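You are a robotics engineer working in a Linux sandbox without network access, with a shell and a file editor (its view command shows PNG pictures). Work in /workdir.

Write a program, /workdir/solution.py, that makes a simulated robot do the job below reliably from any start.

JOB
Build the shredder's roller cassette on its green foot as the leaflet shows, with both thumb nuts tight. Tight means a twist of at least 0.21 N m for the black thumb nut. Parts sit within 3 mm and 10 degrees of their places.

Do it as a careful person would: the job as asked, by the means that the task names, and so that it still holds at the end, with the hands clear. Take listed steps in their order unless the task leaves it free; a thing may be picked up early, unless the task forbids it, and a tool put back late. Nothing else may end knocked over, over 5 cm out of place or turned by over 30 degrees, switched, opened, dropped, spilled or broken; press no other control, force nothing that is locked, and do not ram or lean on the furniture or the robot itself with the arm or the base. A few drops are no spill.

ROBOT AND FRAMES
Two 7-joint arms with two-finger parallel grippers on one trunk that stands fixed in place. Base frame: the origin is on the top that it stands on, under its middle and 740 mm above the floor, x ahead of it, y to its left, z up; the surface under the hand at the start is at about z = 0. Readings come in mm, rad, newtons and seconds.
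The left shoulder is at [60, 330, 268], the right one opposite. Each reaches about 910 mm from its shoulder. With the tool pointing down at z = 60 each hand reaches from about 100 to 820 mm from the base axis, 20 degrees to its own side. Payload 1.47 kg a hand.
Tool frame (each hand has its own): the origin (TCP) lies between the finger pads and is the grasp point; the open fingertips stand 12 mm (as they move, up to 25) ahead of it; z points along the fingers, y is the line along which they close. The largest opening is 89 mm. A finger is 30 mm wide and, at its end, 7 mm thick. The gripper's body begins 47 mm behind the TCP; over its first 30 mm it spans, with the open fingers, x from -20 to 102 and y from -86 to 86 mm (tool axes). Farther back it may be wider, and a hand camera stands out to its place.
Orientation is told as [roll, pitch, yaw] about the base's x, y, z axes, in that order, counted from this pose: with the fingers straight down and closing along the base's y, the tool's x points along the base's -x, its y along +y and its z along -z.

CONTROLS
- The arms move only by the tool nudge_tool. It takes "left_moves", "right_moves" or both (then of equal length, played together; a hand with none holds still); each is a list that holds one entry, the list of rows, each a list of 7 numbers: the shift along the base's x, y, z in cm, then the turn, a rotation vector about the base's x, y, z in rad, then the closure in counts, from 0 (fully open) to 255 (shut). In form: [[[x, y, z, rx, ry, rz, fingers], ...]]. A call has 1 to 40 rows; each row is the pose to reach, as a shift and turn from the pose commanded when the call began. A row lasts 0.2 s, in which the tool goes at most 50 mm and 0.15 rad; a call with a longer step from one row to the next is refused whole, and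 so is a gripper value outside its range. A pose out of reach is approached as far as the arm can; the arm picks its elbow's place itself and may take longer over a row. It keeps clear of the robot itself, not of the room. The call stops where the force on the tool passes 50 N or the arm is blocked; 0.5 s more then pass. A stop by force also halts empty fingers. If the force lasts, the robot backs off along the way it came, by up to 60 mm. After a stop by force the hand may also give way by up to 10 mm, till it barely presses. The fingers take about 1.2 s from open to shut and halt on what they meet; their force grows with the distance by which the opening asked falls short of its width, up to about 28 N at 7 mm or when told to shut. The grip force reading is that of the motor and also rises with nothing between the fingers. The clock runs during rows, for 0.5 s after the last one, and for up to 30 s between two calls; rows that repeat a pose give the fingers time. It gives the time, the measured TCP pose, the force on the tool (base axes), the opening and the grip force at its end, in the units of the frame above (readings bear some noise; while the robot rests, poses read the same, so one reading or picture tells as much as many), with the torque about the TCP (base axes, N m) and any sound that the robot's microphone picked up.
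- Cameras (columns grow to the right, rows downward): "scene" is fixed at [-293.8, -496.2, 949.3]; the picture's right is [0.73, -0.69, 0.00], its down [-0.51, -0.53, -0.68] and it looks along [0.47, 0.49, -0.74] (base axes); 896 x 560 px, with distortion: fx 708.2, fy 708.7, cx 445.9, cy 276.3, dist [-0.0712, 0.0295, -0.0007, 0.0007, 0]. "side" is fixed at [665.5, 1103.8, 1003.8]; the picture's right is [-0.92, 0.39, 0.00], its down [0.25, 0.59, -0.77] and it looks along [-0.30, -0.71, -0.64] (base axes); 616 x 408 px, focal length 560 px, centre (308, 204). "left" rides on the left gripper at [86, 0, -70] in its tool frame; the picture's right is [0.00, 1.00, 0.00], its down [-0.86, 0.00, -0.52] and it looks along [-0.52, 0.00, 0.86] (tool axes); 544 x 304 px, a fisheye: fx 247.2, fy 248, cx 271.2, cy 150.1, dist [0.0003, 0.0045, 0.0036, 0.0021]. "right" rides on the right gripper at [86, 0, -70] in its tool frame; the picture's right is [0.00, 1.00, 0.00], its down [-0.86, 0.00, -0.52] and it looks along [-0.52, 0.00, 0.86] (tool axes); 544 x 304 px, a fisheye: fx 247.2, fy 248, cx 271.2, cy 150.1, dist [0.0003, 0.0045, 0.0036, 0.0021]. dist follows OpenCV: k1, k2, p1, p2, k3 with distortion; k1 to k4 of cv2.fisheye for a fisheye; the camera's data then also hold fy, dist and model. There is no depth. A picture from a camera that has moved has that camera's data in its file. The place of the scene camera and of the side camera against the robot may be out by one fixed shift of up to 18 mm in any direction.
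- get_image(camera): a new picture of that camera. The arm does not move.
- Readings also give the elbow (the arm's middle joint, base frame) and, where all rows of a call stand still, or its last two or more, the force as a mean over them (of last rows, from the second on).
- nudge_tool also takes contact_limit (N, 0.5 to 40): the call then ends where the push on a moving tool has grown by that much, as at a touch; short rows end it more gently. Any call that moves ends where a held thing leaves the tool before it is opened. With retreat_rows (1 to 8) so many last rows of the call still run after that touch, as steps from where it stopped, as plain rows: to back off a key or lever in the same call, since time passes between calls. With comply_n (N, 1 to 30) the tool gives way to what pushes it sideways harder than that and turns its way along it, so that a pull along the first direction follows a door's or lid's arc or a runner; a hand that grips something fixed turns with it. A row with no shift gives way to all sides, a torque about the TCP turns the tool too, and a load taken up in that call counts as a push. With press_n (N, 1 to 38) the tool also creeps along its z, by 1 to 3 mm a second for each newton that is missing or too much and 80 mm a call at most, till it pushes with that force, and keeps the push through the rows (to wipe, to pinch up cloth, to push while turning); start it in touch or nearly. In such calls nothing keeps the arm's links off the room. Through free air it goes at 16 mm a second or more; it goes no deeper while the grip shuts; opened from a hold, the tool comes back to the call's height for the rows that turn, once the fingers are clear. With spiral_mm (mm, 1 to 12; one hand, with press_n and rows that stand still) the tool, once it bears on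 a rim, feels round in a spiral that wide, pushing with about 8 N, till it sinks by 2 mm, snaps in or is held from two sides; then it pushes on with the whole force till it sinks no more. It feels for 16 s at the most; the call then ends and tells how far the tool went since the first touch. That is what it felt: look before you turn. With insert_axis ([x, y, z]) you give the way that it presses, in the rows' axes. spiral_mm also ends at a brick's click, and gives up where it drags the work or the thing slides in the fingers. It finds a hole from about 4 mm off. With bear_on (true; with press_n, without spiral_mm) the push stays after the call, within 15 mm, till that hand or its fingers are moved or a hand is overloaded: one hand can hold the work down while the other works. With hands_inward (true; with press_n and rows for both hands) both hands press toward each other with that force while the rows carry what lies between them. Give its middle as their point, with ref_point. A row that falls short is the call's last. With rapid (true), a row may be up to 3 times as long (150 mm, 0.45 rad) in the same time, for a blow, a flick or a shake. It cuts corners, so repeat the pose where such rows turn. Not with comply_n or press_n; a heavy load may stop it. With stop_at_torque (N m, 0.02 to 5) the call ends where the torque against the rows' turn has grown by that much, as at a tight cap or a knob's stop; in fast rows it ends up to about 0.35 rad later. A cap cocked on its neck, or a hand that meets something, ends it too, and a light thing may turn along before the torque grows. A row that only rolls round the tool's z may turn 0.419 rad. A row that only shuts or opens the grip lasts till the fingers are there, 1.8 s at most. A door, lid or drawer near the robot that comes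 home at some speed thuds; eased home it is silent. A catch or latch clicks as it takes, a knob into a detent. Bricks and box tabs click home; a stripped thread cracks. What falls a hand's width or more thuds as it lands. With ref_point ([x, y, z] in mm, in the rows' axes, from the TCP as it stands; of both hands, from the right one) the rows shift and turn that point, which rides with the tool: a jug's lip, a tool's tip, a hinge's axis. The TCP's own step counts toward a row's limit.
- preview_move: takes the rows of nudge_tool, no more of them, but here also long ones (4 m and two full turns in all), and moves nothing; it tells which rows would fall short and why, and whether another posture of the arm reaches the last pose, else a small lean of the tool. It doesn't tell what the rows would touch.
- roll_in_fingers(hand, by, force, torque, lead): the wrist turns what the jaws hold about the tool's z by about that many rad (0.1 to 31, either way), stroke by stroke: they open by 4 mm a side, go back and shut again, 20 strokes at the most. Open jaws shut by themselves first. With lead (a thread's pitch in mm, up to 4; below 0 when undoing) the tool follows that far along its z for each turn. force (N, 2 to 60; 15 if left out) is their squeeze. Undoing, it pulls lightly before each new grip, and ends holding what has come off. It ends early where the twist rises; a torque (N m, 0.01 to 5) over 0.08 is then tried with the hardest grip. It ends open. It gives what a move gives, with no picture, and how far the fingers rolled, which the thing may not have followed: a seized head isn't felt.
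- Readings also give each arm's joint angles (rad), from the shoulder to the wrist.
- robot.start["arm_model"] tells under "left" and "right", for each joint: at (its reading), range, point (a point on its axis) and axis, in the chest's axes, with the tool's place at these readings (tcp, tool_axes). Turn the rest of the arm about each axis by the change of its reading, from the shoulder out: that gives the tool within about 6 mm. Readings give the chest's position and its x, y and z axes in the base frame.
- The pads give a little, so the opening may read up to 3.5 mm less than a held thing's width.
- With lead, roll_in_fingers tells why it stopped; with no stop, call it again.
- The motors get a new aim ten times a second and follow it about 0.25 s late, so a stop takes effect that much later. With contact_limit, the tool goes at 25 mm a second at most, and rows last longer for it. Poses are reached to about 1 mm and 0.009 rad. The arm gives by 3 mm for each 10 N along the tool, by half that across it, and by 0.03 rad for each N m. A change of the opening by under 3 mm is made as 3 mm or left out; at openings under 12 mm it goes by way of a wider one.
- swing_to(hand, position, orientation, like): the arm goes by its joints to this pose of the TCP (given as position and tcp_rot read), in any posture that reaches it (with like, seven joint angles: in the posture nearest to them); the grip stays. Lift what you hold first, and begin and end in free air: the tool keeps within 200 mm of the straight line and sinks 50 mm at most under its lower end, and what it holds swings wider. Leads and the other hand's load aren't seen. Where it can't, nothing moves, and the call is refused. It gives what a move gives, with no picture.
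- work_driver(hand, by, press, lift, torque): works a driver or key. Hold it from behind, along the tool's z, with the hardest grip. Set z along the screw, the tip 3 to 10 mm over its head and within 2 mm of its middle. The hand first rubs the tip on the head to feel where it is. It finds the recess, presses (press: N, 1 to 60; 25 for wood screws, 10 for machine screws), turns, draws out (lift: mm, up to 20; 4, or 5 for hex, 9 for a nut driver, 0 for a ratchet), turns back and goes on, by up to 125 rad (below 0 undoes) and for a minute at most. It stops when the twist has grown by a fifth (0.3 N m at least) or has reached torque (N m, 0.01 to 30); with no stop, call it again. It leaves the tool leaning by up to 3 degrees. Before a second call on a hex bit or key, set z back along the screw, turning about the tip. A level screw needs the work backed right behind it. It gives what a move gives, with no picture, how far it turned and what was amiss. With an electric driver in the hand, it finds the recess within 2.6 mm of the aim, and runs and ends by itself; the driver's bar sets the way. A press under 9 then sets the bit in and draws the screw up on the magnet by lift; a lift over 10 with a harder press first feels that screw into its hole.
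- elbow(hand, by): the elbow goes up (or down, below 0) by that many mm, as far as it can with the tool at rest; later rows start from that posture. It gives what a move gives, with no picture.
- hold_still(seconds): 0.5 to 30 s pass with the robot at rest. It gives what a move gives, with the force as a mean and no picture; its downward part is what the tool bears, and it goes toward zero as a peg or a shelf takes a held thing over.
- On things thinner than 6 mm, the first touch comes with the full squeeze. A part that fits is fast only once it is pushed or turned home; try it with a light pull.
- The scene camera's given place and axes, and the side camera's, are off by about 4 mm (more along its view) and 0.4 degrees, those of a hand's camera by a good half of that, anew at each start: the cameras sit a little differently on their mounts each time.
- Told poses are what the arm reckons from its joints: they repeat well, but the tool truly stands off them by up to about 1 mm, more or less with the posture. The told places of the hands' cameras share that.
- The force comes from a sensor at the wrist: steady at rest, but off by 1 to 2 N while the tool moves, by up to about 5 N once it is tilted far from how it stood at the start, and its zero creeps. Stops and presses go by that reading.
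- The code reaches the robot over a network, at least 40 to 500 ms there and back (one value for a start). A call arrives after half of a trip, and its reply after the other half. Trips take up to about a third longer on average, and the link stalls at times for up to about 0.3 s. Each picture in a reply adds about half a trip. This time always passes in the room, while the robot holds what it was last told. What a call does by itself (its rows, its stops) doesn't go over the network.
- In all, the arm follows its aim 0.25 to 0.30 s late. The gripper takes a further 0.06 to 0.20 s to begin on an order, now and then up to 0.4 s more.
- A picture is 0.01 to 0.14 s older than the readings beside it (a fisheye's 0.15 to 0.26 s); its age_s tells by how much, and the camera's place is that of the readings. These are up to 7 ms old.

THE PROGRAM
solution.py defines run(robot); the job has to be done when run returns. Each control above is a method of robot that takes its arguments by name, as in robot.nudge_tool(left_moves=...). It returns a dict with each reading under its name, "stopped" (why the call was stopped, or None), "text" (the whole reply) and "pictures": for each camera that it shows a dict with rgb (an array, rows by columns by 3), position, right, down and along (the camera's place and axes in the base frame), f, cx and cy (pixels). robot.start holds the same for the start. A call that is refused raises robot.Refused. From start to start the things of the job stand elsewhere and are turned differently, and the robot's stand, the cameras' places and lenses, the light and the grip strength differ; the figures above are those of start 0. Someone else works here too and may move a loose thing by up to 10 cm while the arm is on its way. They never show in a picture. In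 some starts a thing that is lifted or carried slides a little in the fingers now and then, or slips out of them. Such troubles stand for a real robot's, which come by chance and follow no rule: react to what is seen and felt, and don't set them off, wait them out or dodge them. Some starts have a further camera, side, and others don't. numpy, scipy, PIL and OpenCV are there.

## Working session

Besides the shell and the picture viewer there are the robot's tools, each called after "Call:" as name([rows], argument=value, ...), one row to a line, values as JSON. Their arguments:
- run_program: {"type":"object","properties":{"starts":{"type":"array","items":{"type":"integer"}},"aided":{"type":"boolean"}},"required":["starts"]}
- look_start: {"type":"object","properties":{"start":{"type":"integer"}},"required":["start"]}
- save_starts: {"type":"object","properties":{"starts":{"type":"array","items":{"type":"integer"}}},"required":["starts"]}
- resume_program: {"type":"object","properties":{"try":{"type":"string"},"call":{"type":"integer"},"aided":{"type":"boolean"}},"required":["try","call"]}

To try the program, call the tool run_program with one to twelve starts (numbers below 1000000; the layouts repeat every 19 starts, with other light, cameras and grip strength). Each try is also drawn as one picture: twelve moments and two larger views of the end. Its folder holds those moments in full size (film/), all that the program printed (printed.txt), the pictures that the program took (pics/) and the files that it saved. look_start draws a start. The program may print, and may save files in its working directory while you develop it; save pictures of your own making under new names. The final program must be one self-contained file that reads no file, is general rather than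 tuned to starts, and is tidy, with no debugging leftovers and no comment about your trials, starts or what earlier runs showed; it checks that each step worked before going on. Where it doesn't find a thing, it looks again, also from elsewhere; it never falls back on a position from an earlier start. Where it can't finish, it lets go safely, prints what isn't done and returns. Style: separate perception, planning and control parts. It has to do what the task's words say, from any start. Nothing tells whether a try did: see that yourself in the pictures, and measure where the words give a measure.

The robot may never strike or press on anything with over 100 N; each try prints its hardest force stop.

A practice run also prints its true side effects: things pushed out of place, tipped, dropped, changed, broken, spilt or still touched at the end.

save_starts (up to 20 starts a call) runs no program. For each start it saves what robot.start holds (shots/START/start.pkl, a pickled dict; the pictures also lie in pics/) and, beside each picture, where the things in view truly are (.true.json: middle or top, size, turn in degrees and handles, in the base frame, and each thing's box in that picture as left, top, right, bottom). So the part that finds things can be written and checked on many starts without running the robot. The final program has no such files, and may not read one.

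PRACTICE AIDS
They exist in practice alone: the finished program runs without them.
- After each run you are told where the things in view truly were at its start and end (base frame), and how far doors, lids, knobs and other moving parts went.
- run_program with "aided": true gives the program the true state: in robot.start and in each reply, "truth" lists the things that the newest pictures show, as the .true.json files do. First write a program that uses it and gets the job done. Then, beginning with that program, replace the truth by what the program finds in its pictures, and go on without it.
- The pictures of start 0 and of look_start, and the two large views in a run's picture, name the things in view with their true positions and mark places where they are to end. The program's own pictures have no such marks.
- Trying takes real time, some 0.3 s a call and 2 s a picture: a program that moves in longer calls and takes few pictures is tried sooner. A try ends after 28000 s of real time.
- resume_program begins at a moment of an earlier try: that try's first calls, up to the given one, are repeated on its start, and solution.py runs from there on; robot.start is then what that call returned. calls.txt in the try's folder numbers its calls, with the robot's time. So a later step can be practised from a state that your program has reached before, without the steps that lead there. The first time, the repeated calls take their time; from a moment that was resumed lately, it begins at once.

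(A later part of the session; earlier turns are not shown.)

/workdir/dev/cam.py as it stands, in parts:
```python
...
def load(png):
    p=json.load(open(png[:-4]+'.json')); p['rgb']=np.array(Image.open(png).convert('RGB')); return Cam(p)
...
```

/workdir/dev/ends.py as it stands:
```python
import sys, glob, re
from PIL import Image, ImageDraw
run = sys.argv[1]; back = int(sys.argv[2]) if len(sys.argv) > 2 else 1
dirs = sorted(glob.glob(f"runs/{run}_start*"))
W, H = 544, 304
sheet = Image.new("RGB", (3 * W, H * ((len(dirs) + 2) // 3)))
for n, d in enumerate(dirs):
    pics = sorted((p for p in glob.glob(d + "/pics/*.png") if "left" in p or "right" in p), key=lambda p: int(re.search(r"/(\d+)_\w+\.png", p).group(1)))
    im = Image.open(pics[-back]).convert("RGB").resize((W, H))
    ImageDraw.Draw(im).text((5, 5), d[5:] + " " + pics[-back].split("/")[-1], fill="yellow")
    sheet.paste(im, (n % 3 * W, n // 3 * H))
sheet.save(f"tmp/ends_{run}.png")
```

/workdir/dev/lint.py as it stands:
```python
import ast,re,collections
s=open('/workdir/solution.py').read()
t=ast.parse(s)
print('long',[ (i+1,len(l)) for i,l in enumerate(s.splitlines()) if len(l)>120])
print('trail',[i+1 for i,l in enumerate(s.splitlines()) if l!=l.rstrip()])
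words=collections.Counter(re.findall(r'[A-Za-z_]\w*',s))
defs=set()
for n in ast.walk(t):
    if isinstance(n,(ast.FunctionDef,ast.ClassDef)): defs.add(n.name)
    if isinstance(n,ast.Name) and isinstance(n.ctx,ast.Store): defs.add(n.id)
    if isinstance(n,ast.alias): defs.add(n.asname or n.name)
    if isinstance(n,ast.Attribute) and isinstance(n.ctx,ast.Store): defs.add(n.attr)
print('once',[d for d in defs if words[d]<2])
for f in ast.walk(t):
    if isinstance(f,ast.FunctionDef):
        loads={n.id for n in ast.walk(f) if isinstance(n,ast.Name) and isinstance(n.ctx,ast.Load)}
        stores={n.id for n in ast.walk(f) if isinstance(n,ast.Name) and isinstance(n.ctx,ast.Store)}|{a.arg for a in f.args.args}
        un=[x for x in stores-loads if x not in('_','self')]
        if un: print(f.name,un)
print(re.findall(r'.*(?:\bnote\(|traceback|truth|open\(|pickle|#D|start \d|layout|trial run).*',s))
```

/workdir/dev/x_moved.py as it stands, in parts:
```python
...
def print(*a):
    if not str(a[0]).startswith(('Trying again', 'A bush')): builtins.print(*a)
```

Call:
run_program(starts=[148,149,150,151,152,153,154,155,156,157,158,159], aided=false)

```text
start 148: the program ran to its end; ended at 1227 s after 602 calls; force stops 0; side effects: none; picture: runs/076_start148/film.png
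truly, at the start (base frame, mm): cream gear middle [278.0, -32.0, 6.0], turned 127.0 degrees; cream gear middle [222.0, 248.0, 6.0], turned 2.0 degrees; black gear cover middle [280.0, -162.0, 4.0], turned 13.0 degrees; ribbed steel ring middle [335.0, 538.0, 6.0], turned -18.0 degrees; blue spacer middle [492.0, -250.0, 6.0], turned -61.0 degrees; ribbed steel ring middle [197.0, 401.0, 6.0], turned 41.0 degrees; blue spacer middle [484.0, 70.0, 6.0], turned -6.0 degrees; ribbed steel ring middle [353.0, 395.0, 6.0], turned 113.0 degrees; blue spacer middle [216.0, 158.0, 6.0], turned -75.0 degrees; ribbed steel ring middle [471.0, 607.0, 6.0], turned -28.0 degrees; blue spacer middle [435.0, -71.0, 6.0], turned 84.0 degrees; ribbed steel ring middle [483.0, 413.0, 6.0], turned -108.0 degrees; blue spacer middle [496.0, -144.0, 6.0], turned -73.0 degrees; green end plate middle [400.0, 57.0, 5.0], turned 89.0 degrees; bronze bush middle [407.0, 304.0, 9.0], turned 96.0 degrees; bronze bush middle [417.0, 222.0, 9.0], turned 139.0 degrees
truly, at the end (base frame, mm): cream gear middle [330.0, 172.0, 24.0], turned 151.0 degrees; cream gear middle [330.0, 128.0, 24.0], turned -22.0 degrees; black gear cover middle [330.0, 150.0, 35.0], turned 90.0 degrees; ribbed steel ring middle [330.0, 128.0, 78.0], turned -82.0 degrees; blue spacer middle [329.0, 128.0, 67.0], turned -61.0 degrees; ribbed steel ring middle [330.0, 172.0, 89.0], turned -30.0 degrees; blue spacer middle [330.0, 129.0, 89.0], turned 50.0 degrees; ribbed steel ring middle [330.0, 172.0, 45.0], turned 90.0 degrees; blue spacer middle [330.0, 172.0, 56.0], turned -75.0 degrees; ribbed steel ring middle [330.0, 172.0, 67.0], turned -91.0 degrees; blue spacer middle [330.0, 128.0, 45.0], turned 71.0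 degrees; ribbed steel ring middle [330.0, 128.0, 56.0], turned -78.0 degrees; blue spacer middle [329.0, 172.0, 78.0], turned -73.0 degrees; green end plate middle [330.0, 150.0, 101.0], turned 90.0 degrees; bronze bush middle [330.0, 172.0, 106.0], turned 95.0 degrees; bronze bush middle [330.0, 128.0, 106.0], turned 64.0 degrees
Trying again, as the fingers did not get down to the gear.
A thumb nut is tightened to 0.30 N m.
A thumb nut is tightened to 0.30 N m.
The cassette is built and both thumb nuts are tight.

start 149: the program ran to its end; ended at 1362 s after 741 calls; force stops 0; side effects: none; picture: runs/076_start149/film.png
truly, at the start (base frame, mm): cream gear middle [137.0, 34.0, 6.0], turned 174.0 degrees; cream gear middle [168.0, 350.0, 6.0], turned 36.0 degrees; black gear cover middle [196.0, -297.0, 4.0], turned -73.0 degrees; ribbed steel ring middle [116.0, 476.0, 6.0], turned -121.0 degrees; blue spacer middle [452.0, -80.0, 6.0], turned -21.0 degrees; ribbed steel ring middle [322.0, 281.0, 6.0], turned 173.0 degrees; blue spacer middle [383.0, -93.0, 6.0], turned -23.0 degrees; ribbed steel ring middle [486.0, 418.0, 6.0], turned 166.0 degrees; blue spacer middle [244.0, -80.0, 6.0], turned 174.0 degrees; ribbed steel ring middle [307.0, 423.0, 6.0], turned 68.0 degrees; blue spacer middle [215.0, -142.0, 6.0], turned 17.0 degrees; ribbed steel ring middle [85.0, 168.0, 6.0], turned -34.0 degrees; blue spacer middle [374.0, -34.0, 6.0], turned 125.0 degrees; green end plate middle [417.0, -290.0, 5.0], turned 132.0 degrees; bronze bush middle [401.0, 145.0, 9.0], turned 77.0 degrees; bronze bush middle [356.0, 535.0, 9.0], turned -117.0 degrees
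truly, at the end (base frame, mm): cream gear middle [280.0, 122.0, 24.0], turned 30.0 degrees; cream gear middle [280.0, 78.0, 24.0], turned -20.0 degrees; black gear cover middle [280.0, 100.0, 35.0], turned -90.0 degrees; ribbed steel ring middle [280.0, 78.0, 78.0], turned 160.0 degrees; blue spacer middle [280.0, 78.0, 67.0], turned 9.0 degrees; ribbed steel ring middle [280.0, 78.0, 56.0], turned 163.0 degrees; blue spacer middle [280.0, 122.0, 56.0], turned -24.0 degrees; ribbed steel ring middle [280.0, 122.0, 67.0], turned 91.0 degrees; blue spacer middle [280.0, 78.0, 89.0], turned -107.0 degrees; ribbed steel ring middle [280.0, 122.0, 45.0], turned 30.0 degrees; blue spacer middle [280.0, 122.0, 78.0], turned 17.0 degrees; ribbed steel ring middle [280.0, 122.0, 89.0], turned -33.0 degrees; blue spacer middle [279.0, 78.0, 45.0], turned 121.0 degrees; green end plate middle [280.0, 100.0, 101.0], turned -90.0 degrees; bronze bush middle [280.0, 122.0, 106.0], turned 77.0 degrees; bronze bush middle [280.0, 78.0, 106.0], turned -149.0 degrees
Trying again, as the right hand did not get where it was sent (stopped in row 5 (right hand): the held thing left the tool; the commanded pose is now the measured one).
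Trying again, as the right hand did not get where it was sent (stopped in row 11 (right hand): the held thing left the tool; the commanded pose is now the measured one).
Trying again, as the left hand did not get where it was sent (stopped in row 6 (left hand): the held thing left the tool; the commanded pose is now the measured one).
Trying again, as the left hand did not get where it was sent (stopped in row 10 (left hand): the held thing left the tool; the commanded pose is now the measured one).
A thumb nut is tightened to 0.30 N m.
A thumb nut is tightened to 0.27 N m.
The cassette is built and both thumb nuts are tight.

start 150: the program ran to its end; ended at 1344 s after 602 calls; force stops 0; side effects: none; picture: runs/076_start150/film.png
truly, at the start (base frame, mm): cream gear middle [445.0, 67.0, 6.0], turned -82.0 degrees; cream gear middle [379.0, 489.0, 6.0], turned 95.0 degrees; black gear cover middle [132.0, -93.0, 4.0], turned -119.0 degrees; ribbed steel ring middle [191.0, 224.0, 6.0], turned -161.0 degrees; blue spacer middle [404.0, 0.0, 6.0], turned 164.0 degrees; ribbed steel ring middle [186.0, 465.0, 6.0], turned 26.0 degrees; blue spacer middle [239.0, 84.0, 6.0], turned -148.0 degrees; ribbed steel ring middle [456.0, 386.0, 6.0], turned 163.0 degrees; blue spacer middle [385.0, -321.0, 6.0], turned -170.0 degrees; ribbed steel ring middle [279.0, 439.0, 6.0], turned 47.0 degrees; blue spacer middle [263.0, -141.0, 6.0], turned 74.0 degrees; ribbed steel ring middle [246.0, 342.0, 6.0], turned -73.0 degrees; blue spacer middle [374.0, -241.0, 6.0], turned -131.0 degrees; green end plate middle [504.0, -220.0, 5.0], turned -119.0 degrees; bronze bush middle [362.0, 311.0, 9.0], turned -61.0 degrees; bronze bush middle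 [443.0, 453.0, 9.0], turned -135.0 degrees
truly, at the end (base frame, mm): cream gear middle [330.0, 128.0, 24.0], turned -21.0 degrees; cream gear middle [330.0, 172.0, 24.0], turned 29.0 degrees; black gear cover middle [330.0, 150.0, 35.0], turned -90.0 degrees; ribbed steel ring middle [330.0, 172.0, 89.0], turned 150.0 degrees; blue spacer middle [331.0, 128.0, 45.0], turned 168.0 degrees; ribbed steel ring middle [330.0, 172.0, 67.0], turned -29.0 degrees; blue spacer middle [329.0, 172.0, 56.0], turned -149.0 degrees; ribbed steel ring middle [330.0, 128.0, 56.0], turned 160.0 degrees; blue spacer middle [330.0, 128.0, 89.0], turned -139.0 degrees; ribbed steel ring middle [330.0, 172.0, 45.0], turned 30.0 degrees; blue spacer middle [329.0, 128.0, 67.0], turned 74.0 degrees; ribbed steel ring middle [330.0, 128.0, 78.0], turned -78.0 degrees; blue spacer middle [330.0, 172.0, 78.0], turned -132.0 degrees; green end plate middle [330.0, 150.0, 101.0], turned -90.0 degrees; bronze bush middle [330.0, 128.0, 106.0], turned -91.0 degrees; bronze bush middle [330.0, 172.0, 106.0], turned -135.0 degrees
A thumb nut is tightened to 0.24 N m.
A thumb nut is tightened to 0.30 N m.
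The cassette is built and both thumb nuts are tight.

start 151: the program ran to its end; ended at 1346 s after 680 calls; force stops 0; side effects: none; picture: runs/076_start151/film.png
truly, at the start (base frame, mm): cream gear middle [436.0, 305.0, 6.0], turned 82.0 degrees; cream gear middle [201.0, 81.0, 6.0], turned 2.0 degrees; black gear cover middle [283.0, -321.0, 4.0], turned -95.0 degrees; ribbed steel ring middle [170.0, 392.0, 6.0], turned 114.0 degrees; blue spacer middle [518.0, 24.0, 6.0], turned -73.0 degrees; ribbed steel ring middle [348.0, 266.0, 6.0], turned 150.0 degrees; blue spacer middle [270.0, -186.0, 6.0], turned 139.0 degrees; ribbed steel ring middle [417.0, 67.0, 6.0], turned -91.0 degrees; blue spacer middle [247.0, -122.0, 6.0], turned 154.0 degrees; ribbed steel ring middle [552.0, 405.0, 6.0], turned -66.0 degrees; blue spacer middle [175.0, -159.0, 6.0], turned 5.0 degrees; ribbed steel ring middle [252.0, 233.0, 6.0], turned -114.0 degrees; blue spacer middle [409.0, -376.0, 6.0], turned -74.0 degrees; green end plate middle [437.0, -204.0, 5.0], turned 106.0 degrees; bronze bush middle [320.0, 426.0, 9.0], turned 170.0 degrees; bronze bush middle [517.0, -57.0, 9.0], turned -18.0 degrees
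truly, at the end (base frame, mm): cream gear middle [330.0, 28.0, 24.0], turned 40.0 degrees; cream gear middle [330.0, 72.0, 24.0], turned 30.0 degrees; black gear cover middle [330.0, 50.0, 35.0], turned -90.0 degrees; ribbed steel ring middle [330.0, 72.0, 89.0], turned 90.0 degrees; blue spacer middle [330.0, 28.0, 89.0], turned -75.0 degrees; ribbed steel ring middle [330.0, 72.0, 67.0], turned 149.0 degrees; blue spacer middle [330.0, 27.0, 45.0], turned 143.0 degrees; ribbed steel ring middle [330.0, 28.0, 56.0], turned -19.0 degrees; blue spacer middle [330.0, 29.0, 67.0], turned 154.0 degrees; ribbed steel ring middle [330.0, 72.0, 45.0], turned -150.0 degrees; blue spacer middle [330.0, 72.0, 78.0], turned -39.0 degrees; ribbed steel ring middle [330.0, 28.0, 78.0], turned 160.0 degrees; blue spacer middle [331.0, 72.0, 56.0], turned -59.0 degrees; green end plate middle [330.0, 50.0, 101.0], turned 90.0 degrees; bronze bush middle [330.0, 72.0, 106.0], turned 59.0 degrees; bronze bush middle [330.0, 28.0, 106.0], turned -38.0 degrees
Trying again, as the left hand did not get where it was sent (stopped in row 5 (left hand): the held thing left the tool; the commanded pose is now the measured one).
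A thumb nut is tightened to 0.30 N m.
A thumb nut is tightened to 0.30 N m.
The cassette is built and both thumb nuts are tight.

start 152: the program ran to its end; ended at 1484 s after 639 calls; force stops 0; side effects: none; picture: runs/076_start152/film.png
truly, at the start (base frame, mm): cream gear middle [85.0, 229.0, 6.0], turned -28.0 degrees; cream gear middle [221.0, 192.0, 6.0], turned 31.0 degrees; black gear cover middle [328.0, -205.0, 4.0], turned 63.0 degrees; ribbed steel ring middle [348.0, 259.0, 6.0], turned 106.0 degrees; blue spacer middle [406.0, -399.0, 6.0], turned 70.0 degrees; ribbed steel ring middle [490.0, 148.0, 6.0], turned -27.0 degrees; blue spacer middle [209.0, 62.0, 6.0], turned 166.0 degrees; ribbed steel ring middle [386.0, 449.0, 6.0], turned 128.0 degrees; blue spacer middle [498.0, -25.0, 6.0], turned 37.0 degrees; ribbed steel ring middle [318.0, 161.0, 6.0], turned 164.0 degrees; blue spacer middle [395.0, -346.0, 6.0], turned -3.0 degrees; ribbed steel ring middle [590.0, 296.0, 6.0], turned -157.0 degrees; blue spacer middle [184.0, -323.0, 6.0], turned -58.0 degrees; green end plate middle [555.0, -322.0, 5.0], turned -67.0 degrees; bronze bush middle [248.0, 7.0, 9.0], turned 155.0 degrees; bronze bush middle [503.0, 242.0, 9.0], turned 34.0 degrees
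truly, at the end (base frame, mm): cream gear middle [330.0, -22.0, 24.0], turned 41.0 degrees; cream gear middle [330.0, 22.0, 24.0], turned 30.0 degrees; black gear cover middle [330.0, 0.0, 35.0], turned 90.0 degrees; ribbed steel ring middle [330.0, 22.0, 45.0], turned 90.0 degrees; blue spacer middle [330.0, -22.0, 67.0], turned 85.0 degrees; ribbed steel ring middle [330.0, -22.0, 78.0], turned 42.0 degrees; blue spacer middle [330.0, -22.0, 45.0], turned 169.0 degrees; ribbed steel ring middle [330.0, -22.0, 56.0], turned 101.0 degrees; blue spacer middle [330.0, 22.0, 78.0], turned 127.0 degrees; ribbed steel ring middle [330.0, 22.0, 67.0], turned 90.0 degrees; ribbed steel ring middle [330.0, 22.0, 89.0], turned 29.0 degrees; green end plate middle [330.0, 0.0, 101.0], turned -90.0 degrees; bronze bush middle [330.0, -22.0, 106.0], turned -131.0 degrees; bronze bush middle [330.0, 22.0, 106.0], turned 34.0 degrees; black thumb nut middle [330.0, 75.0, 115.0], turned -68.0 degrees; black thumb nut middle [330.0, -75.0, 115.0], turned 19.0 degrees
Trying again, as the right hand did not get where it was sent (stopped in row 15 (right hand): the held thing left the tool; the commanded pose is now the measured one).
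A thumb nut is tightened to 0.27 N m.
A thumb nut is tightened to 0.30 N m.
The cassette is built and both thumb nuts are tight.

start 153: the program ran to its end; ended at 1399 s after 714 calls; force stops 0; side effects: none; picture: runs/076_start153/film.png
truly, at the start (base frame, mm): cream gear middle [376.0, 214.0, 6.0], turned 78.0 degrees; cream gear middle [242.0, 281.0, 6.0], turned -6.0 degrees; black gear cover middle [361.0, -234.0, 4.0], turned 51.0 degrees; ribbed steel ring middle [339.0, 303.0, 6.0], turned 16.0 degrees; blue spacer middle [508.0, -23.0, 6.0], turned 115.0 degrees; ribbed steel ring middle [415.0, 55.0, 6.0], turned -178.0 degrees; blue spacer middle [287.0, -94.0, 6.0], turned 172.0 degrees; ribbed steel ring middle [266.0, 394.0, 6.0], turned -53.0 degrees; blue spacer middle [384.0, -73.0, 6.0], turned -112.0 degrees; ribbed steel ring middle [214.0, 158.0, 6.0], turned 73.0 degrees; blue spacer middle [495.0, -206.0, 6.0], turned -100.0 degrees; ribbed steel ring middle [428.0, 306.0, 6.0], turned 82.0 degrees; blue spacer middle [229.0, -161.0, 6.0], turned -25.0 degrees; green end plate middle [304.0, -457.0, 5.0], turned 105.0 degrees; bronze bush middle [447.0, 469.0, 9.0], turned 170.0 degrees; bronze bush middle [232.0, 64.0, 9.0], turned -48.0 degrees
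truly, at the end (base frame, mm): cream gear middle [330.0, 72.0, 24.0], turned 90.0 degrees; cream gear middle [330.0, 28.0, 24.0], turned -20.0 degrees; black gear cover middle [330.0, 50.0, 35.0], turned 90.0 degrees; ribbed steel ring middle [330.0, 28.0, 56.0], turned -22.0 degrees; blue spacer middle [330.0, 29.0, 89.0], turned 89.0 degrees; ribbed steel ring middle [330.0, 72.0, 45.0], turned -90.0 degrees; blue spacer middle [330.0, 73.0, 56.0], turned -5.0 degrees; ribbed steel ring middle [330.0, 72.0, 89.0], turned 90.0 degrees; blue spacer middle [330.0, 28.0, 67.0], turned -157.0 degrees; ribbed steel ring middle [330.0, 28.0, 78.0], turned 100.0 degrees; blue spacer middle [330.0, 73.0, 78.0], turned -101.0 degrees; ribbed steel ring middle [330.0, 72.0, 67.0], turned 92.0 degrees; blue spacer middle [330.0, 28.0, 45.0], turned 60.0 degrees; green end plate middle [330.0, 50.0, 101.0], turned 90.0 degrees; bronze bush middle [330.0, 72.0, 106.0], turned 138.0 degrees; bronze bush middle [330.0, 28.0, 106.0], turned 13.0 degrees
Trying again, as the fingers missed the spacer.
Trying again, as the left hand did not get where it was sent (stopped in row 23 (left hand): the held thing left the tool; the commanded pose is now the measured one).
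Trying again, as the left hand did not get where it was sent (stopped in row 22 (left hand): the held thing left the tool; the commanded pose is now the measured one).
A thumb nut is tightened to 0.30 N m.
A thumb nut is tightened to 0.25 N m.
The cassette is built and both thumb nuts are tight.

start 154: the program ran to its end; ended at 1392 s after 697 calls; force stops 0; side effects: none; picture: runs/076_start154/film.png
truly, at the start (base frame, mm): cream gear middle [215.0, 314.0, 6.0], turned 169.0 degrees; cream gear middle [193.0, 532.0, 6.0], turned -143.0 degrees; black gear cover middle [120.0, -93.0, 4.0], turned -91.0 degrees; ribbed steel ring middle [104.0, 484.0, 6.0], turned 30.0 degrees; blue spacer middle [228.0, -161.0, 6.0], turned -35.0 degrees; ribbed steel ring middle [348.0, 302.0, 6.0], turned 157.0 degrees; blue spacer middle [399.0, 63.0, 6.0], turned 70.0 degrees; ribbed steel ring middle [401.0, 499.0, 6.0], turned -55.0 degrees; blue spacer middle [233.0, -352.0, 6.0], turned 144.0 degrees; ribbed steel ring middle [394.0, 411.0, 6.0], turned 90.0 degrees; blue spacer middle [275.0, -107.0, 6.0], turned 168.0 degrees; ribbed steel ring middle [197.0, 161.0, 6.0], turned 44.0 degrees; blue spacer middle [510.0, -163.0, 6.0], turned -90.0 degrees; green end plate middle [377.0, -162.0, 5.0], turned -87.0 degrees; bronze bush middle [248.0, -19.0, 9.0], turned 105.0 degrees; bronze bush middle [203.0, -13.0, 9.0], turned 71.0 degrees
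truly, at the end (base frame, mm): cream gear middle [280.0, 78.0, 24.0], turned 159.0 degrees; cream gear middle [280.0, 122.0, 24.0], turned 150.0 degrees; black gear cover middle [280.0, 100.0, 35.0], turned -90.0 degrees; blue spacer middle [280.0, 78.0, 67.0], turned -35.0 degrees; ribbed steel ring middle [280.0, 122.0, 67.0], turned 151.0 degrees; blue spacer middle [280.0, 78.0, 45.0], turned 70.0 degrees; ribbed steel ring middle [280.0, 78.0, 56.0], turned -80.0 degrees; ribbed steel ring middle [280.0, 122.0, 45.0], turned 89.0 degrees; blue spacer middle [280.0, 122.0, 56.0], turned -167.0 degrees; ribbed steel ring middle [280.0, 78.0, 78.0], turned 101.0 degrees; blue spacer middle [280.0, 122.0, 78.0], turned 92.0 degrees; green end plate middle [280.0, 100.0, 101.0], turned -90.0 degrees; bronze bush middle [280.0, 78.0, 106.0], turned 57.0 degrees; bronze bush middle [280.0, 122.0, 106.0], turned -49.0 degrees; black thumb nut middle [280.0, 175.0, 115.0], turned 118.0 degrees; black thumb nut middle [280.0, 25.0, 115.0], turned 171.0 degrees
Trying again, as the left hand did not get where it was sent (stopped in row 23 (left hand): the held thing left the tool; the commanded pose is now the measured one).
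Trying again, as the right hand did not get where it was sent (stopped in row 15 (right hand): the held thing left the tool; the commanded pose is now the measured one).
A thumb nut is tightened to 0.30 N m.
A thumb nut is tightened to 0.27 N m.
The cassette is built and both thumb nuts are tight.

start 155: the program ran to its end; ended at 1207 s after 596 calls; force stops 0; side effects: none; picture: runs/076_start155/film.png
truly, at the start (base frame, mm): cream gear middle [241.0, 199.0, 6.0], turned -145.0 degrees; cream gear middle [296.0, 406.0, 6.0], turned 98.0 degrees; black gear cover middle [359.0, -282.0, 4.0], turned -101.0 degrees; ribbed steel ring middle [286.0, 486.0, 6.0], turned -93.0 degrees; blue spacer middle [102.0, -208.0, 6.0], turned 49.0 degrees; ribbed steel ring middle [418.0, 227.0, 6.0], turned 43.0 degrees; blue spacer middle [162.0, -107.0, 6.0], turned 89.0 degrees; ribbed steel ring middle [99.0, 193.0, 6.0], turned -136.0 degrees; blue spacer middle [391.0, -133.0, 6.0], turned 28.0 degrees; ribbed steel ring middle [448.0, 396.0, 6.0], turned -78.0 degrees; blue spacer middle [163.0, 42.0, 6.0], turned -80.0 degrees; ribbed steel ring middle [607.0, 295.0, 6.0], turned -102.0 degrees; blue spacer middle [425.0, -18.0, 6.0], turned -156.0 degrees; green end plate middle [511.0, -323.0, 5.0], turned -96.0 degrees; bronze bush middle [192.0, 303.0, 9.0], turned 106.0 degrees; bronze bush middle [478.0, 19.0, 9.0], turned -37.0 degrees
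truly, at the end (base frame, mm): cream gear middle [330.0, 28.0, 24.0], turned -141.0 degrees; cream gear middle [330.0, 72.0, 24.0], turned 90.0 degrees; black gear cover middle [330.0, 50.0, 35.0], turned -90.0 degrees; ribbed steel ring middle [330.0, 72.0, 67.0], turned -150.0 degrees; ribbed steel ring middle [330.0, 72.0, 45.0], turned 27.0 degrees; ribbed steel ring middle [330.0, 72.0, 89.0], turned -89.0 degrees; ribbed steel ring middle [330.0, 28.0, 56.0], turned -79.0 degrees; ribbed steel ring middle [330.0, 28.0, 78.0], turned 100.0 degrees; blue spacer middle [330.0, 28.0, 67.0], turned -156.0 degrees; green end plate middle [330.0, 50.0, 101.0], turned -90.0 degrees; bronze bush middle [330.0, 28.0, 106.0], turned 77.0 degrees; bronze bush middle [330.0, 72.0, 106.0], turned -38.0 degrees; black thumb nut middle [330.0, 125.0, 115.0], turned -65.0 degrees; black thumb nut middle [330.0, -25.0, 115.0], turned -41.0 degrees
A thumb nut is tightened to 0.25 N m.
A thumb nut is tightened to 0.27 N m.
The cassette is built and both thumb nuts are tight.

start 156: the program ran to its end; ended at 1436 s after 665 calls; force stops 0; side effects: none; picture: runs/076_start156/film.png
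truly, at the start (base frame, mm): cream gear middle [239.0, 254.0, 6.0], turned 128.0 degrees; cream gear middle [146.0, 211.0, 6.0], turned -18.0 degrees; black gear cover middle [193.0, -205.0, 4.0], turned -40.0 degrees; ribbed steel ring middle [167.0, 348.0, 6.0], turned -150.0 degrees; blue spacer middle [213.0, -400.0, 6.0], turned 78.0 degrees; ribbed steel ring middle [363.0, 214.0, 6.0], turned 33.0 degrees; blue spacer middle [477.0, 78.0, 6.0], turned 20.0 degrees; ribbed steel ring middle [224.0, 442.0, 6.0], turned -21.0 degrees; blue spacer middle [461.0, -121.0, 6.0], turned 178.0 degrees; ribbed steel ring middle [490.0, 375.0, 6.0], turned -95.0 degrees; blue spacer middle [213.0, -55.0, 6.0], turned 1.0 degrees; ribbed steel ring middle [481.0, 235.0, 6.0], turned -19.0 degrees; blue spacer middle [450.0, -255.0, 6.0], turned 43.0 degrees; green end plate middle [613.0, -162.0, 5.0], turned 127.0 degrees; bronze bush middle [423.0, 46.0, 9.0], turned -90.0 degrees; bronze bush middle [237.0, 69.0, 9.0], turned 101.0 degrees
truly, at the end (base frame, mm): cream gear middle [330.0, 72.0, 24.0], turned 150.0 degrees; cream gear middle [330.0, 28.0, 24.0], turned 40.0 degrees; black gear cover middle [330.0, 50.0, 35.0], turned -90.0 degrees; ribbed steel ring middle [330.0, 72.0, 89.0], turned -149.0 degrees; blue spacer middle [330.0, 28.0, 89.0], turned 106.0 degrees; ribbed steel ring middle [330.0, 72.0, 45.0], turned 29.0 degrees; blue spacer middle [331.0, 72.0, 78.0], turned 109.0 degrees; ribbed steel ring middle [330.0, 28.0, 78.0], turned -83.0 degrees; blue spacer middle [330.0, 72.0, 56.0], turned 178.0 degrees; ribbed steel ring middle [330.0, 28.0, 56.0], turned 41.0 degrees; blue spacer middle [330.0, 28.0, 67.0], turned 1.0 degrees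; ribbed steel ring middle [330.0, 72.0, 67.0], turned 30.0 degrees; blue spacer middle [330.0, 27.0, 45.0], turned 49.0 degrees; green end plate middle [330.0, 50.0, 101.0], turned -90.0 degrees; bronze bush middle [330.0, 72.0, 106.0], turned -45.0 degrees; bronze bush middle [330.0, 28.0, 106.0], turned 42.0 degrees
Trying again, as the fingers missed the gear.
A thumb nut is tightened to 0.30 N m.
A thumb nut is tightened to 0.30 N m.
The cassette is built and both thumb nuts are tight.

start 157: the program ran to its end; ended at 1181 s after 593 calls; force stops 0; side effects: none; picture: runs/076_start157/film.png
truly, at the start (base frame, mm): cream gear middle [434.0, 398.0, 6.0], turned 133.0 degrees; cream gear middle [244.0, 457.0, 6.0], turned -157.0 degrees; black gear cover middle [171.0, -42.0, 4.0], turned 6.0 degrees; ribbed steel ring middle [556.0, 412.0, 6.0], turned 172.0 degrees; blue spacer middle [479.0, -68.0, 6.0], turned 16.0 degrees; ribbed steel ring middle [392.0, -110.0, 6.0], turned -102.0 degrees; blue spacer middle [116.0, -256.0, 6.0], turned 13.0 degrees; ribbed steel ring middle [253.0, 326.0, 6.0], turned 60.0 degrees; blue spacer middle [507.0, 6.0, 6.0], turned -171.0 degrees; ribbed steel ring middle [153.0, 152.0, 6.0], turned 119.0 degrees; blue spacer middle [434.0, -221.0, 6.0], turned 122.0 degrees; ribbed steel ring middle [366.0, 235.0, 6.0], turned 134.0 degrees; blue spacer middle [378.0, -357.0, 6.0], turned -155.0 degrees; green end plate middle [551.0, -286.0, 5.0], turned 107.0 degrees; bronze bush middle [224.0, 35.0, 9.0], turned -76.0 degrees; bronze bush middle [411.0, 77.0, 9.0], turned 169.0 degrees
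truly, at the end (base frame, mm): cream gear middle [330.0, 72.0, 24.0], turned 90.0 degrees; black gear cover middle [330.0, 50.0, 35.0], turned 90.0 degrees; ribbed steel ring middle [330.0, 72.0, 67.0], turned 87.0 degrees; blue spacer middle [330.0, 72.0, 56.0], turned 46.0 degrees; ribbed steel ring middle [330.0, 72.0, 45.0], turned -89.0 degrees; blue spacer middle [330.0, 28.0, 89.0], turned 7.0 degrees; ribbed steel ring middle [330.0, 28.0, 78.0], turned 39.0 degrees; ribbed steel ring middle [330.0, 72.0, 89.0], turned 149.0 degrees; blue spacer middle [330.0, 28.0, 67.0], turned 121.0 degrees; ribbed steel ring middle [330.0, 28.0, 56.0], turned 101.0 degrees; blue spacer middle [329.0, 28.0, 45.0], turned -150.0 degrees; green end plate middle [330.0, 50.0, 101.0], turned 90.0 degrees; bronze bush middle [330.0, 72.0, 106.0], turned -106.0 degrees; bronze bush middle [330.0, 28.0, 106.0], turned -101.0 degrees; black thumb nut middle [330.0, 125.0, 115.0], turned 58.0 degrees; black thumb nut middle [330.0, -25.0, 115.0], turned 177.0 degrees
A thumb nut is tightened to 0.30 N m.
A thumb nut is tightened to 0.30 N m.
The cassette is built and both thumb nuts are tight.

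start 158: the program ran to its end; ended at 1491 s after 669 calls; force stops 0; side effects: none; picture: runs/076_start158/film.png
truly, at the start (base frame, mm): cream gear middle [475.0, 154.0, 6.0], turned -90.0 degrees; cream gear middle [275.0, 199.0, 6.0], turned 132.0 degrees; black gear cover middle [235.0, -235.0, 4.0], turned 51.0 degrees; ribbed steel ring middle [186.0, 308.0, 6.0], turned -166.0 degrees; blue spacer middle [565.0, -234.0, 6.0], turned -116.0 degrees; ribbed steel ring middle [158.0, 27.0, 6.0], turned -97.0 degrees; blue spacer middle [435.0, -14.0, 6.0], turned 9.0 degrees; ribbed steel ring middle [370.0, 220.0, 6.0], turned -85.0 degrees; blue spacer middle [506.0, -60.0, 6.0], turned 18.0 degrees; ribbed steel ring middle [568.0, 410.0, 6.0], turned 112.0 degrees; blue spacer middle [239.0, -18.0, 6.0], turned -4.0 degrees; ribbed steel ring middle [389.0, 373.0, 6.0], turned 66.0 degrees; blue spacer middle [562.0, -302.0, 6.0], turned 146.0 degrees; green end plate middle [429.0, -158.0, 5.0], turned -98.0 degrees; bronze bush middle [302.0, 372.0, 9.0], turned 130.0 degrees; bronze bush middle [179.0, 432.0, 9.0], turned 111.0 degrees
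truly, at the end (base frame, mm): cream gear middle [330.0, 72.0, 24.0], turned -90.0 degrees; cream gear middle [330.0, 28.0, 24.0], turned 103.0 degrees; black gear cover middle [330.0, 50.0, 35.0], turned 90.0 degrees; ribbed steel ring middle [330.0, 72.0, 89.0], turned -150.0 degrees; blue spacer middle [330.0, 72.0, 78.0], turned -43.0 degrees; ribbed steel ring middle [330.0, 72.0, 45.0], turned -90.0 degrees; blue spacer middle [330.0, 73.0, 56.0], turned -7.0 degrees; ribbed steel ring middle [330.0, 28.0, 78.0], turned -80.0 degrees; blue spacer middle [329.0, 29.0, 89.0], turned 62.0 degrees; ribbed steel ring middle [330.0, 72.0, 67.0], turned 31.0 degrees; blue spacer middle [330.0, 28.0, 67.0], turned -4.0 degrees; ribbed steel ring middle [330.0, 28.0, 56.0], turned 41.0 degrees; blue spacer middle [330.0, 28.0, 45.0], turned 148.0 degrees; green end plate middle [330.0, 50.0, 101.0], turned -90.0 degrees; bronze bush middle [330.0, 72.0, 106.0], turned 118.0 degrees; bronze bush middle [330.0, 28.0, 106.0], turned 64.0 degrees
Trying again, as the ring left the fingers.
A thumb nut is tightened to 0.27 N m.
Trying again, as the left hand did not get where it was sent (stopped in row 5 (left hand): the held thing left the tool; the commanded pose is now the measured one).
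A thumb nut is tightened to 0.30 N m.
The cassette is built and both thumb nuts are tight.

start 159: the program ran to its end; ended at 1172 s after 582 calls; force stops 0; side effects: none; picture: runs/076_start159/film.png
truly, at the start (base frame, mm): cream gear middle [447.0, 406.0, 6.0], turned 132.0 degrees; cream gear middle [652.0, 267.0, 6.0], turned 133.0 degrees; black gear cover middle [11.0, 174.0, 4.0], turned 141.0 degrees; ribbed steel ring middle [488.0, 582.0, 6.0], turned 61.0 degrees; blue spacer middle [56.0, -101.0, 6.0], turned -13.0 degrees; ribbed steel ring middle [312.0, 534.0, 6.0], turned -35.0 degrees; blue spacer middle [218.0, 295.0, 6.0], turned 121.0 degrees; ribbed steel ring middle [610.0, 395.0, 6.0], turned 94.0 degrees; blue spacer middle [158.0, 166.0, 6.0], turned -92.0 degrees; ribbed steel ring middle [642.0, 553.0, 6.0], turned -98.0 degrees; blue spacer middle [200.0, 119.0, 6.0], turned -63.0 degrees; ribbed steel ring middle [283.0, 351.0, 6.0], turned 160.0 degrees; blue spacer middle [131.0, -2.0, 6.0], turned 134.0 degrees; green end plate middle [240.0, -176.0, 5.0], turned -44.0 degrees; bronze bush middle [559.0, 442.0, 9.0], turned 121.0 degrees; bronze bush middle [371.0, 387.0, 9.0], turned 166.0 degrees
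truly, at the end (base frame, mm): cream gear middle [355.0, 242.0, 24.0], turned 165.0 degrees; cream gear middle [324.0, 211.0, 24.0], turned 175.0 degrees; black gear cover middle [340.0, 226.0, 35.0], turned -135.0 degrees; ribbed steel ring middle [355.0, 242.0, 45.0], turned 45.0 degrees; blue spacer middle [355.0, 242.0, 56.0], turned 76.0 degrees; ribbed steel ring middle [324.0, 211.0, 56.0], turned -5.0 degrees; blue spacer middle [323.0, 211.0, 89.0], turned 165.0 degrees; ribbed steel ring middle [355.0, 242.0, 67.0], turned 165.0 degrees; blue spacer middle [323.0, 211.0, 67.0], turned -53.0 degrees; ribbed steel ring middle [355.0, 242.0, 89.0], turned -76.0 degrees; blue spacer middle [324.0, 211.0, 45.0], turned 4.0 degrees; ribbed steel ring middle [324.0, 211.0, 78.0], turned 172.0 degrees; blue spacer middle [354.0, 242.0, 78.0], turned 175.0 degrees; green end plate middle [339.0, 226.0, 101.0], turned -135.0 degrees; bronze bush middle [355.0, 242.0, 106.0], turned 121.0 degrees; bronze bush middle [324.0, 211.0, 106.0], turned 150.0 degrees
A thumb nut is tightened to 0.27 N m.
A thumb nut is tightened to 0.27 N m.
The cassette is built and both thumb nuts are tight.
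```

```bash
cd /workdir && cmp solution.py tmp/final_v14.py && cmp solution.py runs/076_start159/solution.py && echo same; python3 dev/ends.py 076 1
for r in 075 076; do echo $r slips: $(grep -l -E "left the tool|left the fingers" runs/${r}_start*/printed.txt | wc -l) tries, $(cat runs/${r}_start*/printed.txt | grep -c -E "left the tool|left the fingers") times; echo $r missed: $(grep -l -E "missed|no longer where|did not get down" runs/${r}_start*/printed.txt | wc -l) tries; done; cat runs/07[56]_start*/printed.txt | sed -E 's/\(stopped in row [0-9]+ \((left|right) hand\)//; s/(left|right) hand/hand/' | sort | uniq -c | sort -rn; ls runs/076_start155/pics/*.png | wc -l
```

```text
same
075 slips: 5 tries, 10 times
075 missed: 5 tries
076 slips: 6 tries, 12 times
076 missed: 3 tries
     24 The cassette is built and both thumb nuts are tight.
     24 A thumb nut is tightened to 0.30 N m.
     21 Trying again, as the hand did not get where it was sent : the held thing left the tool; the commanded pose is now the measured one).
     14 A thumb nut is tightened to 0.27 N m.
      8 A thumb nut is tightened to 0.25 N m.
      4 Trying again, as the fingers missed the gear.
      2 Trying again, as the fingers missed the spacer.
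      2 A thumb nut is tightened to 0.24 N m.
      1 Trying again, as the ring left the fingers.
      1 Trying again, as the ring is no longer where it was.
      1 Trying again, as the fingers did not get down to the gear.
91
```

View /workdir/tmp/ends_076.png

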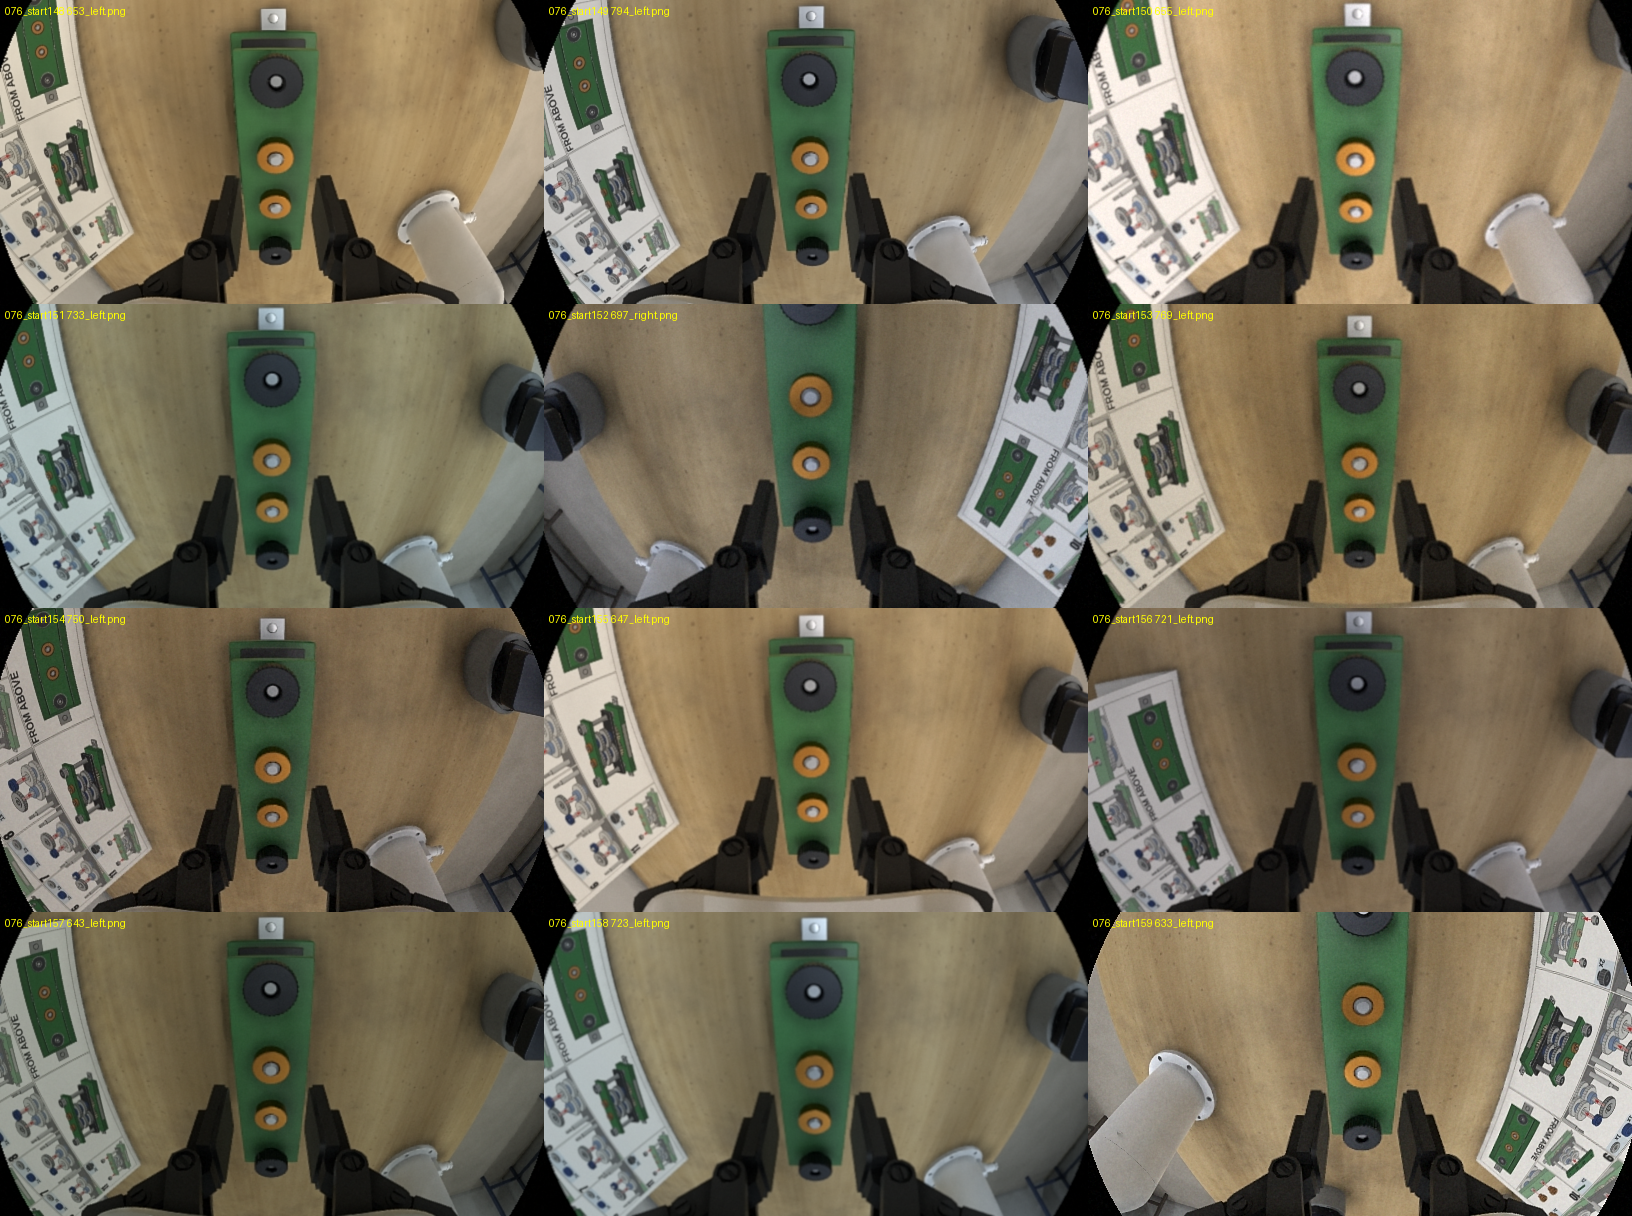

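```bash
cd /workdir && cat > dev/mid.py <<'EOF'
import glob, re, json, sys
import numpy as np
from PIL import Image, ImageDraw
cases = [("075", 138, (330, 50), .60, .84), ("075", 143, (280, 150), .60, .84), ("076", 152, (330, 0), .60, .84), ("076", 154, (280, 100), .60, .84), ("076", 155, (330, 50), .60, .84), ("076", 157, (330, 50), .10, .34)]
W, H, N = 230, 200, 8
sheet = Image.new("RGB", (N * W, H * len(cases)))
for row, (run, start, foot, lo, hi) in enumerate(cases):
    d = f"runs/{run}_start{start}"
    pics = sorted((p for p in glob.glob(d + "/pics/*.png") if "left" in p or "right" in p), key=lambda p: int(re.search(r"/(\d+)_\w+\.png", p).group(1)))
    num = lambda p: int(re.search(r"/(\d+)_\w+\.png", p).group(1))
    last = num(pics[-1]); keep = []
    for p in pics:
        cam = json.load(open(p[:-4] + ".json"))
        pos = np.array(cam["position"])
        if lo * last < num(p) < hi * last and np.hypot(*(pos[:2] - foot)) < 150 and pos[2] < 300:
            keep.append(p)
    print(start, [num(p) for p in keep])
    keep = [keep[int(i)] for i in np.linspace(0, len(keep) - 1, min(N, len(keep)))]
    for n, p in enumerate(keep):
        im = Image.open(p).convert("RGB").crop((107, 10, 437, 297)).resize((W, H))
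        ImageDraw.Draw(im).text((3, 3), f"{start} #{num(p)}", fill="yellow")
        sheet.paste(im, (n * W, row * H))
sheet.save("tmp/mid.png")
EOF
python3 dev/mid.py
```

```text
138 [429, 436, 457, 463, 469, 481, 489, 504, 511, 526, 533]
143 [391, 421, 427, 441, 447, 459, 465, 490, 498]
152 [420, 426, 438, 444, 471, 477, 488, 494, 508, 514, 524, 534, 541]
154 [478, 484, 507, 510, 521, 527, 536, 547, 555, 559, 573, 582, 588, 593]
155 [409, 417, 429, 437, 452, 461, 490, 497, 509, 512]
157 [76, 80, 85, 88, 97, 100, 104, 108, 122, 129, 141, 149, 157, 164, 174, 179, 188, 194, 210, 217]
```

View /workdir/tmp/mid.png

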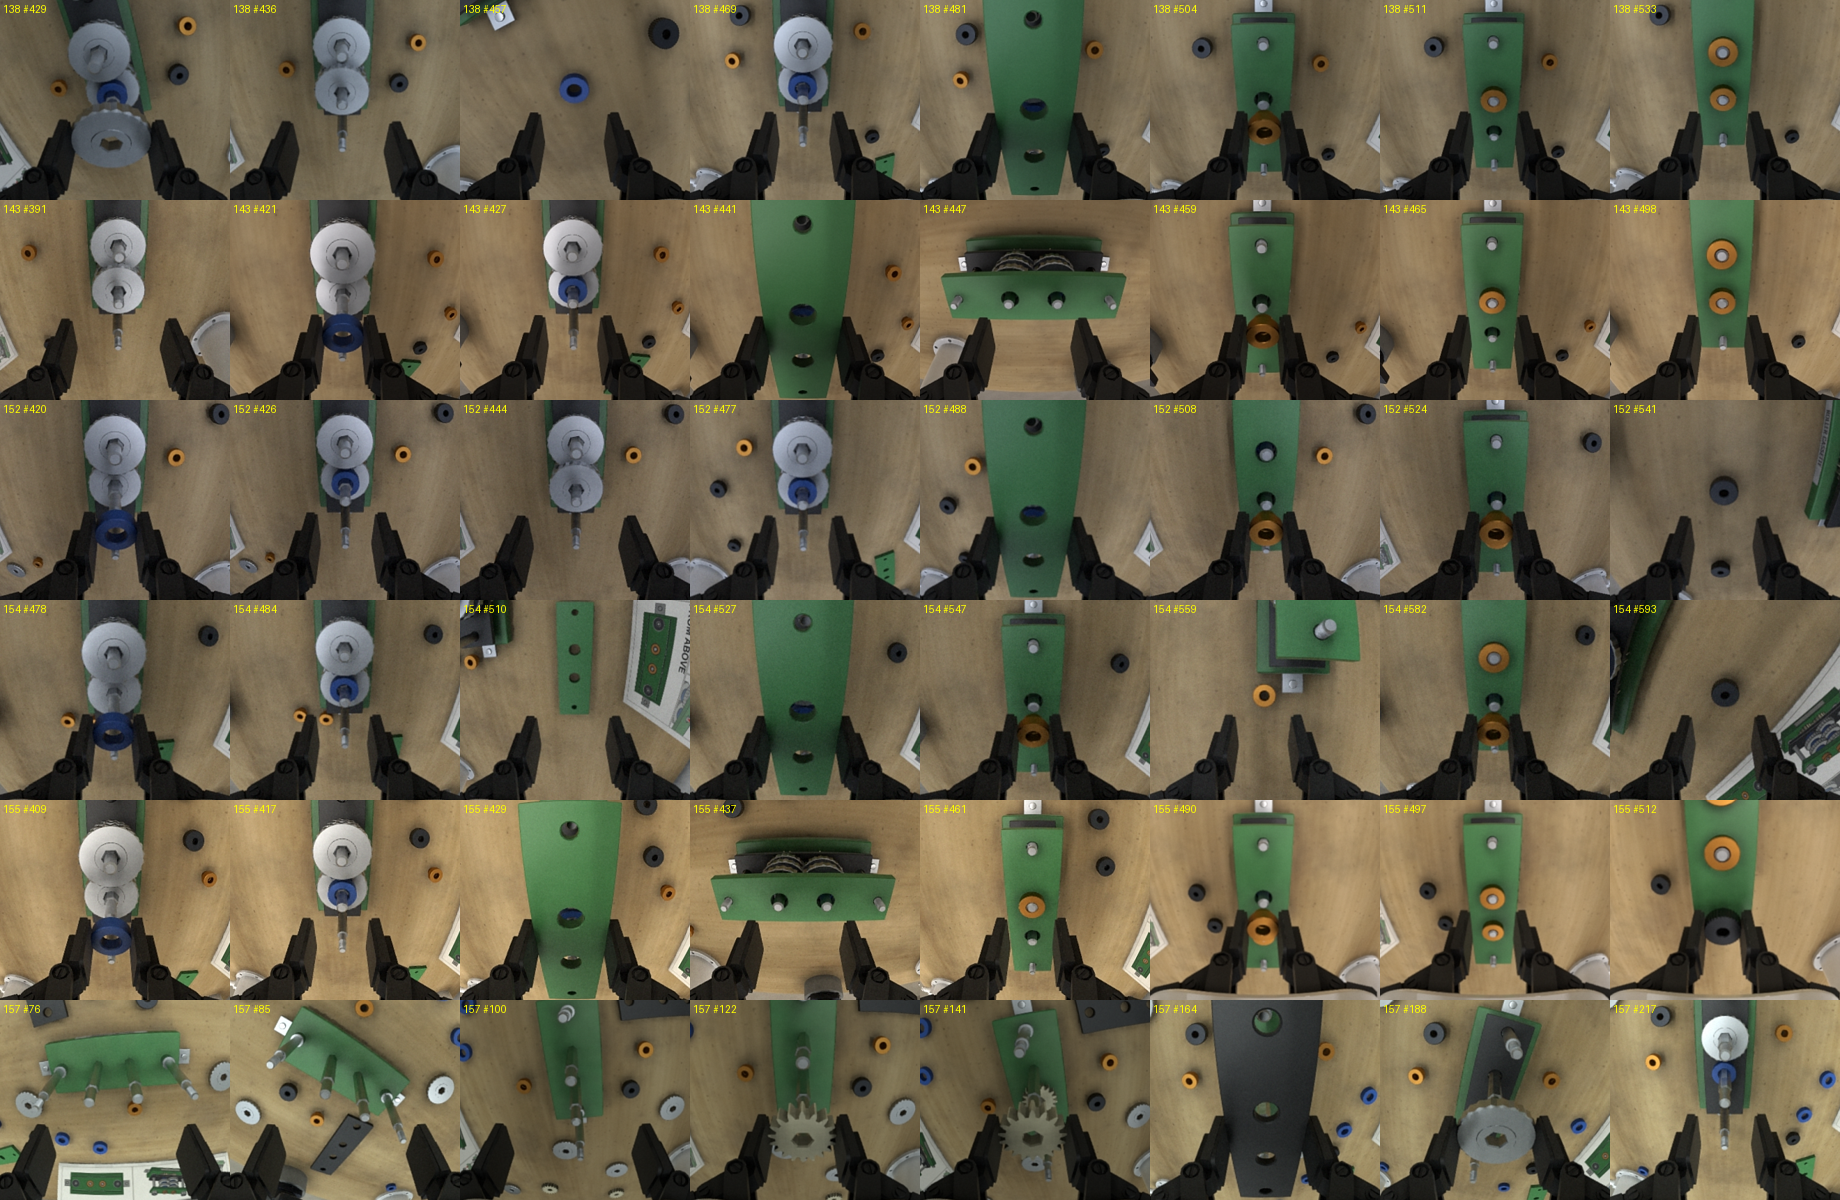

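```bash
cd /workdir && ls runs/076_start157/pics/149_*.png && cp runs/076_start157/pics/149_*.png tmp/g157.png; python3 dev/lint.py; grep -n -i -E "open\(|truth|pickle|#D|note\(|layout|practice|earlier|debug|imwrite|\.save\(|sleep" solution.py; grep -n "print(" solution.py; cmp solution.py runs/076_start148/solution.py && echo unchanged
```

```text
runs/076_start157/pics/149_left.png
long []
trail []
once []
[]
1621:                print(f"Looking again, as {mishap}.")
1896:        print(f"A thumb nut is tightened to {aim:.2f} N m.")
1940:                print(f"Trying again, as {mishap}.")
1949:            print("A bush has left its seat.")
1969:                print(f"The {self.active.side} hand may not be clear, as {mishap}.")
1976:        print("The cassette is built and both thumb nuts are tight.")
1979:        print(f"Not done, as {trouble}. Still to be fitted: {', '.join(missing)}.")
unchanged
```

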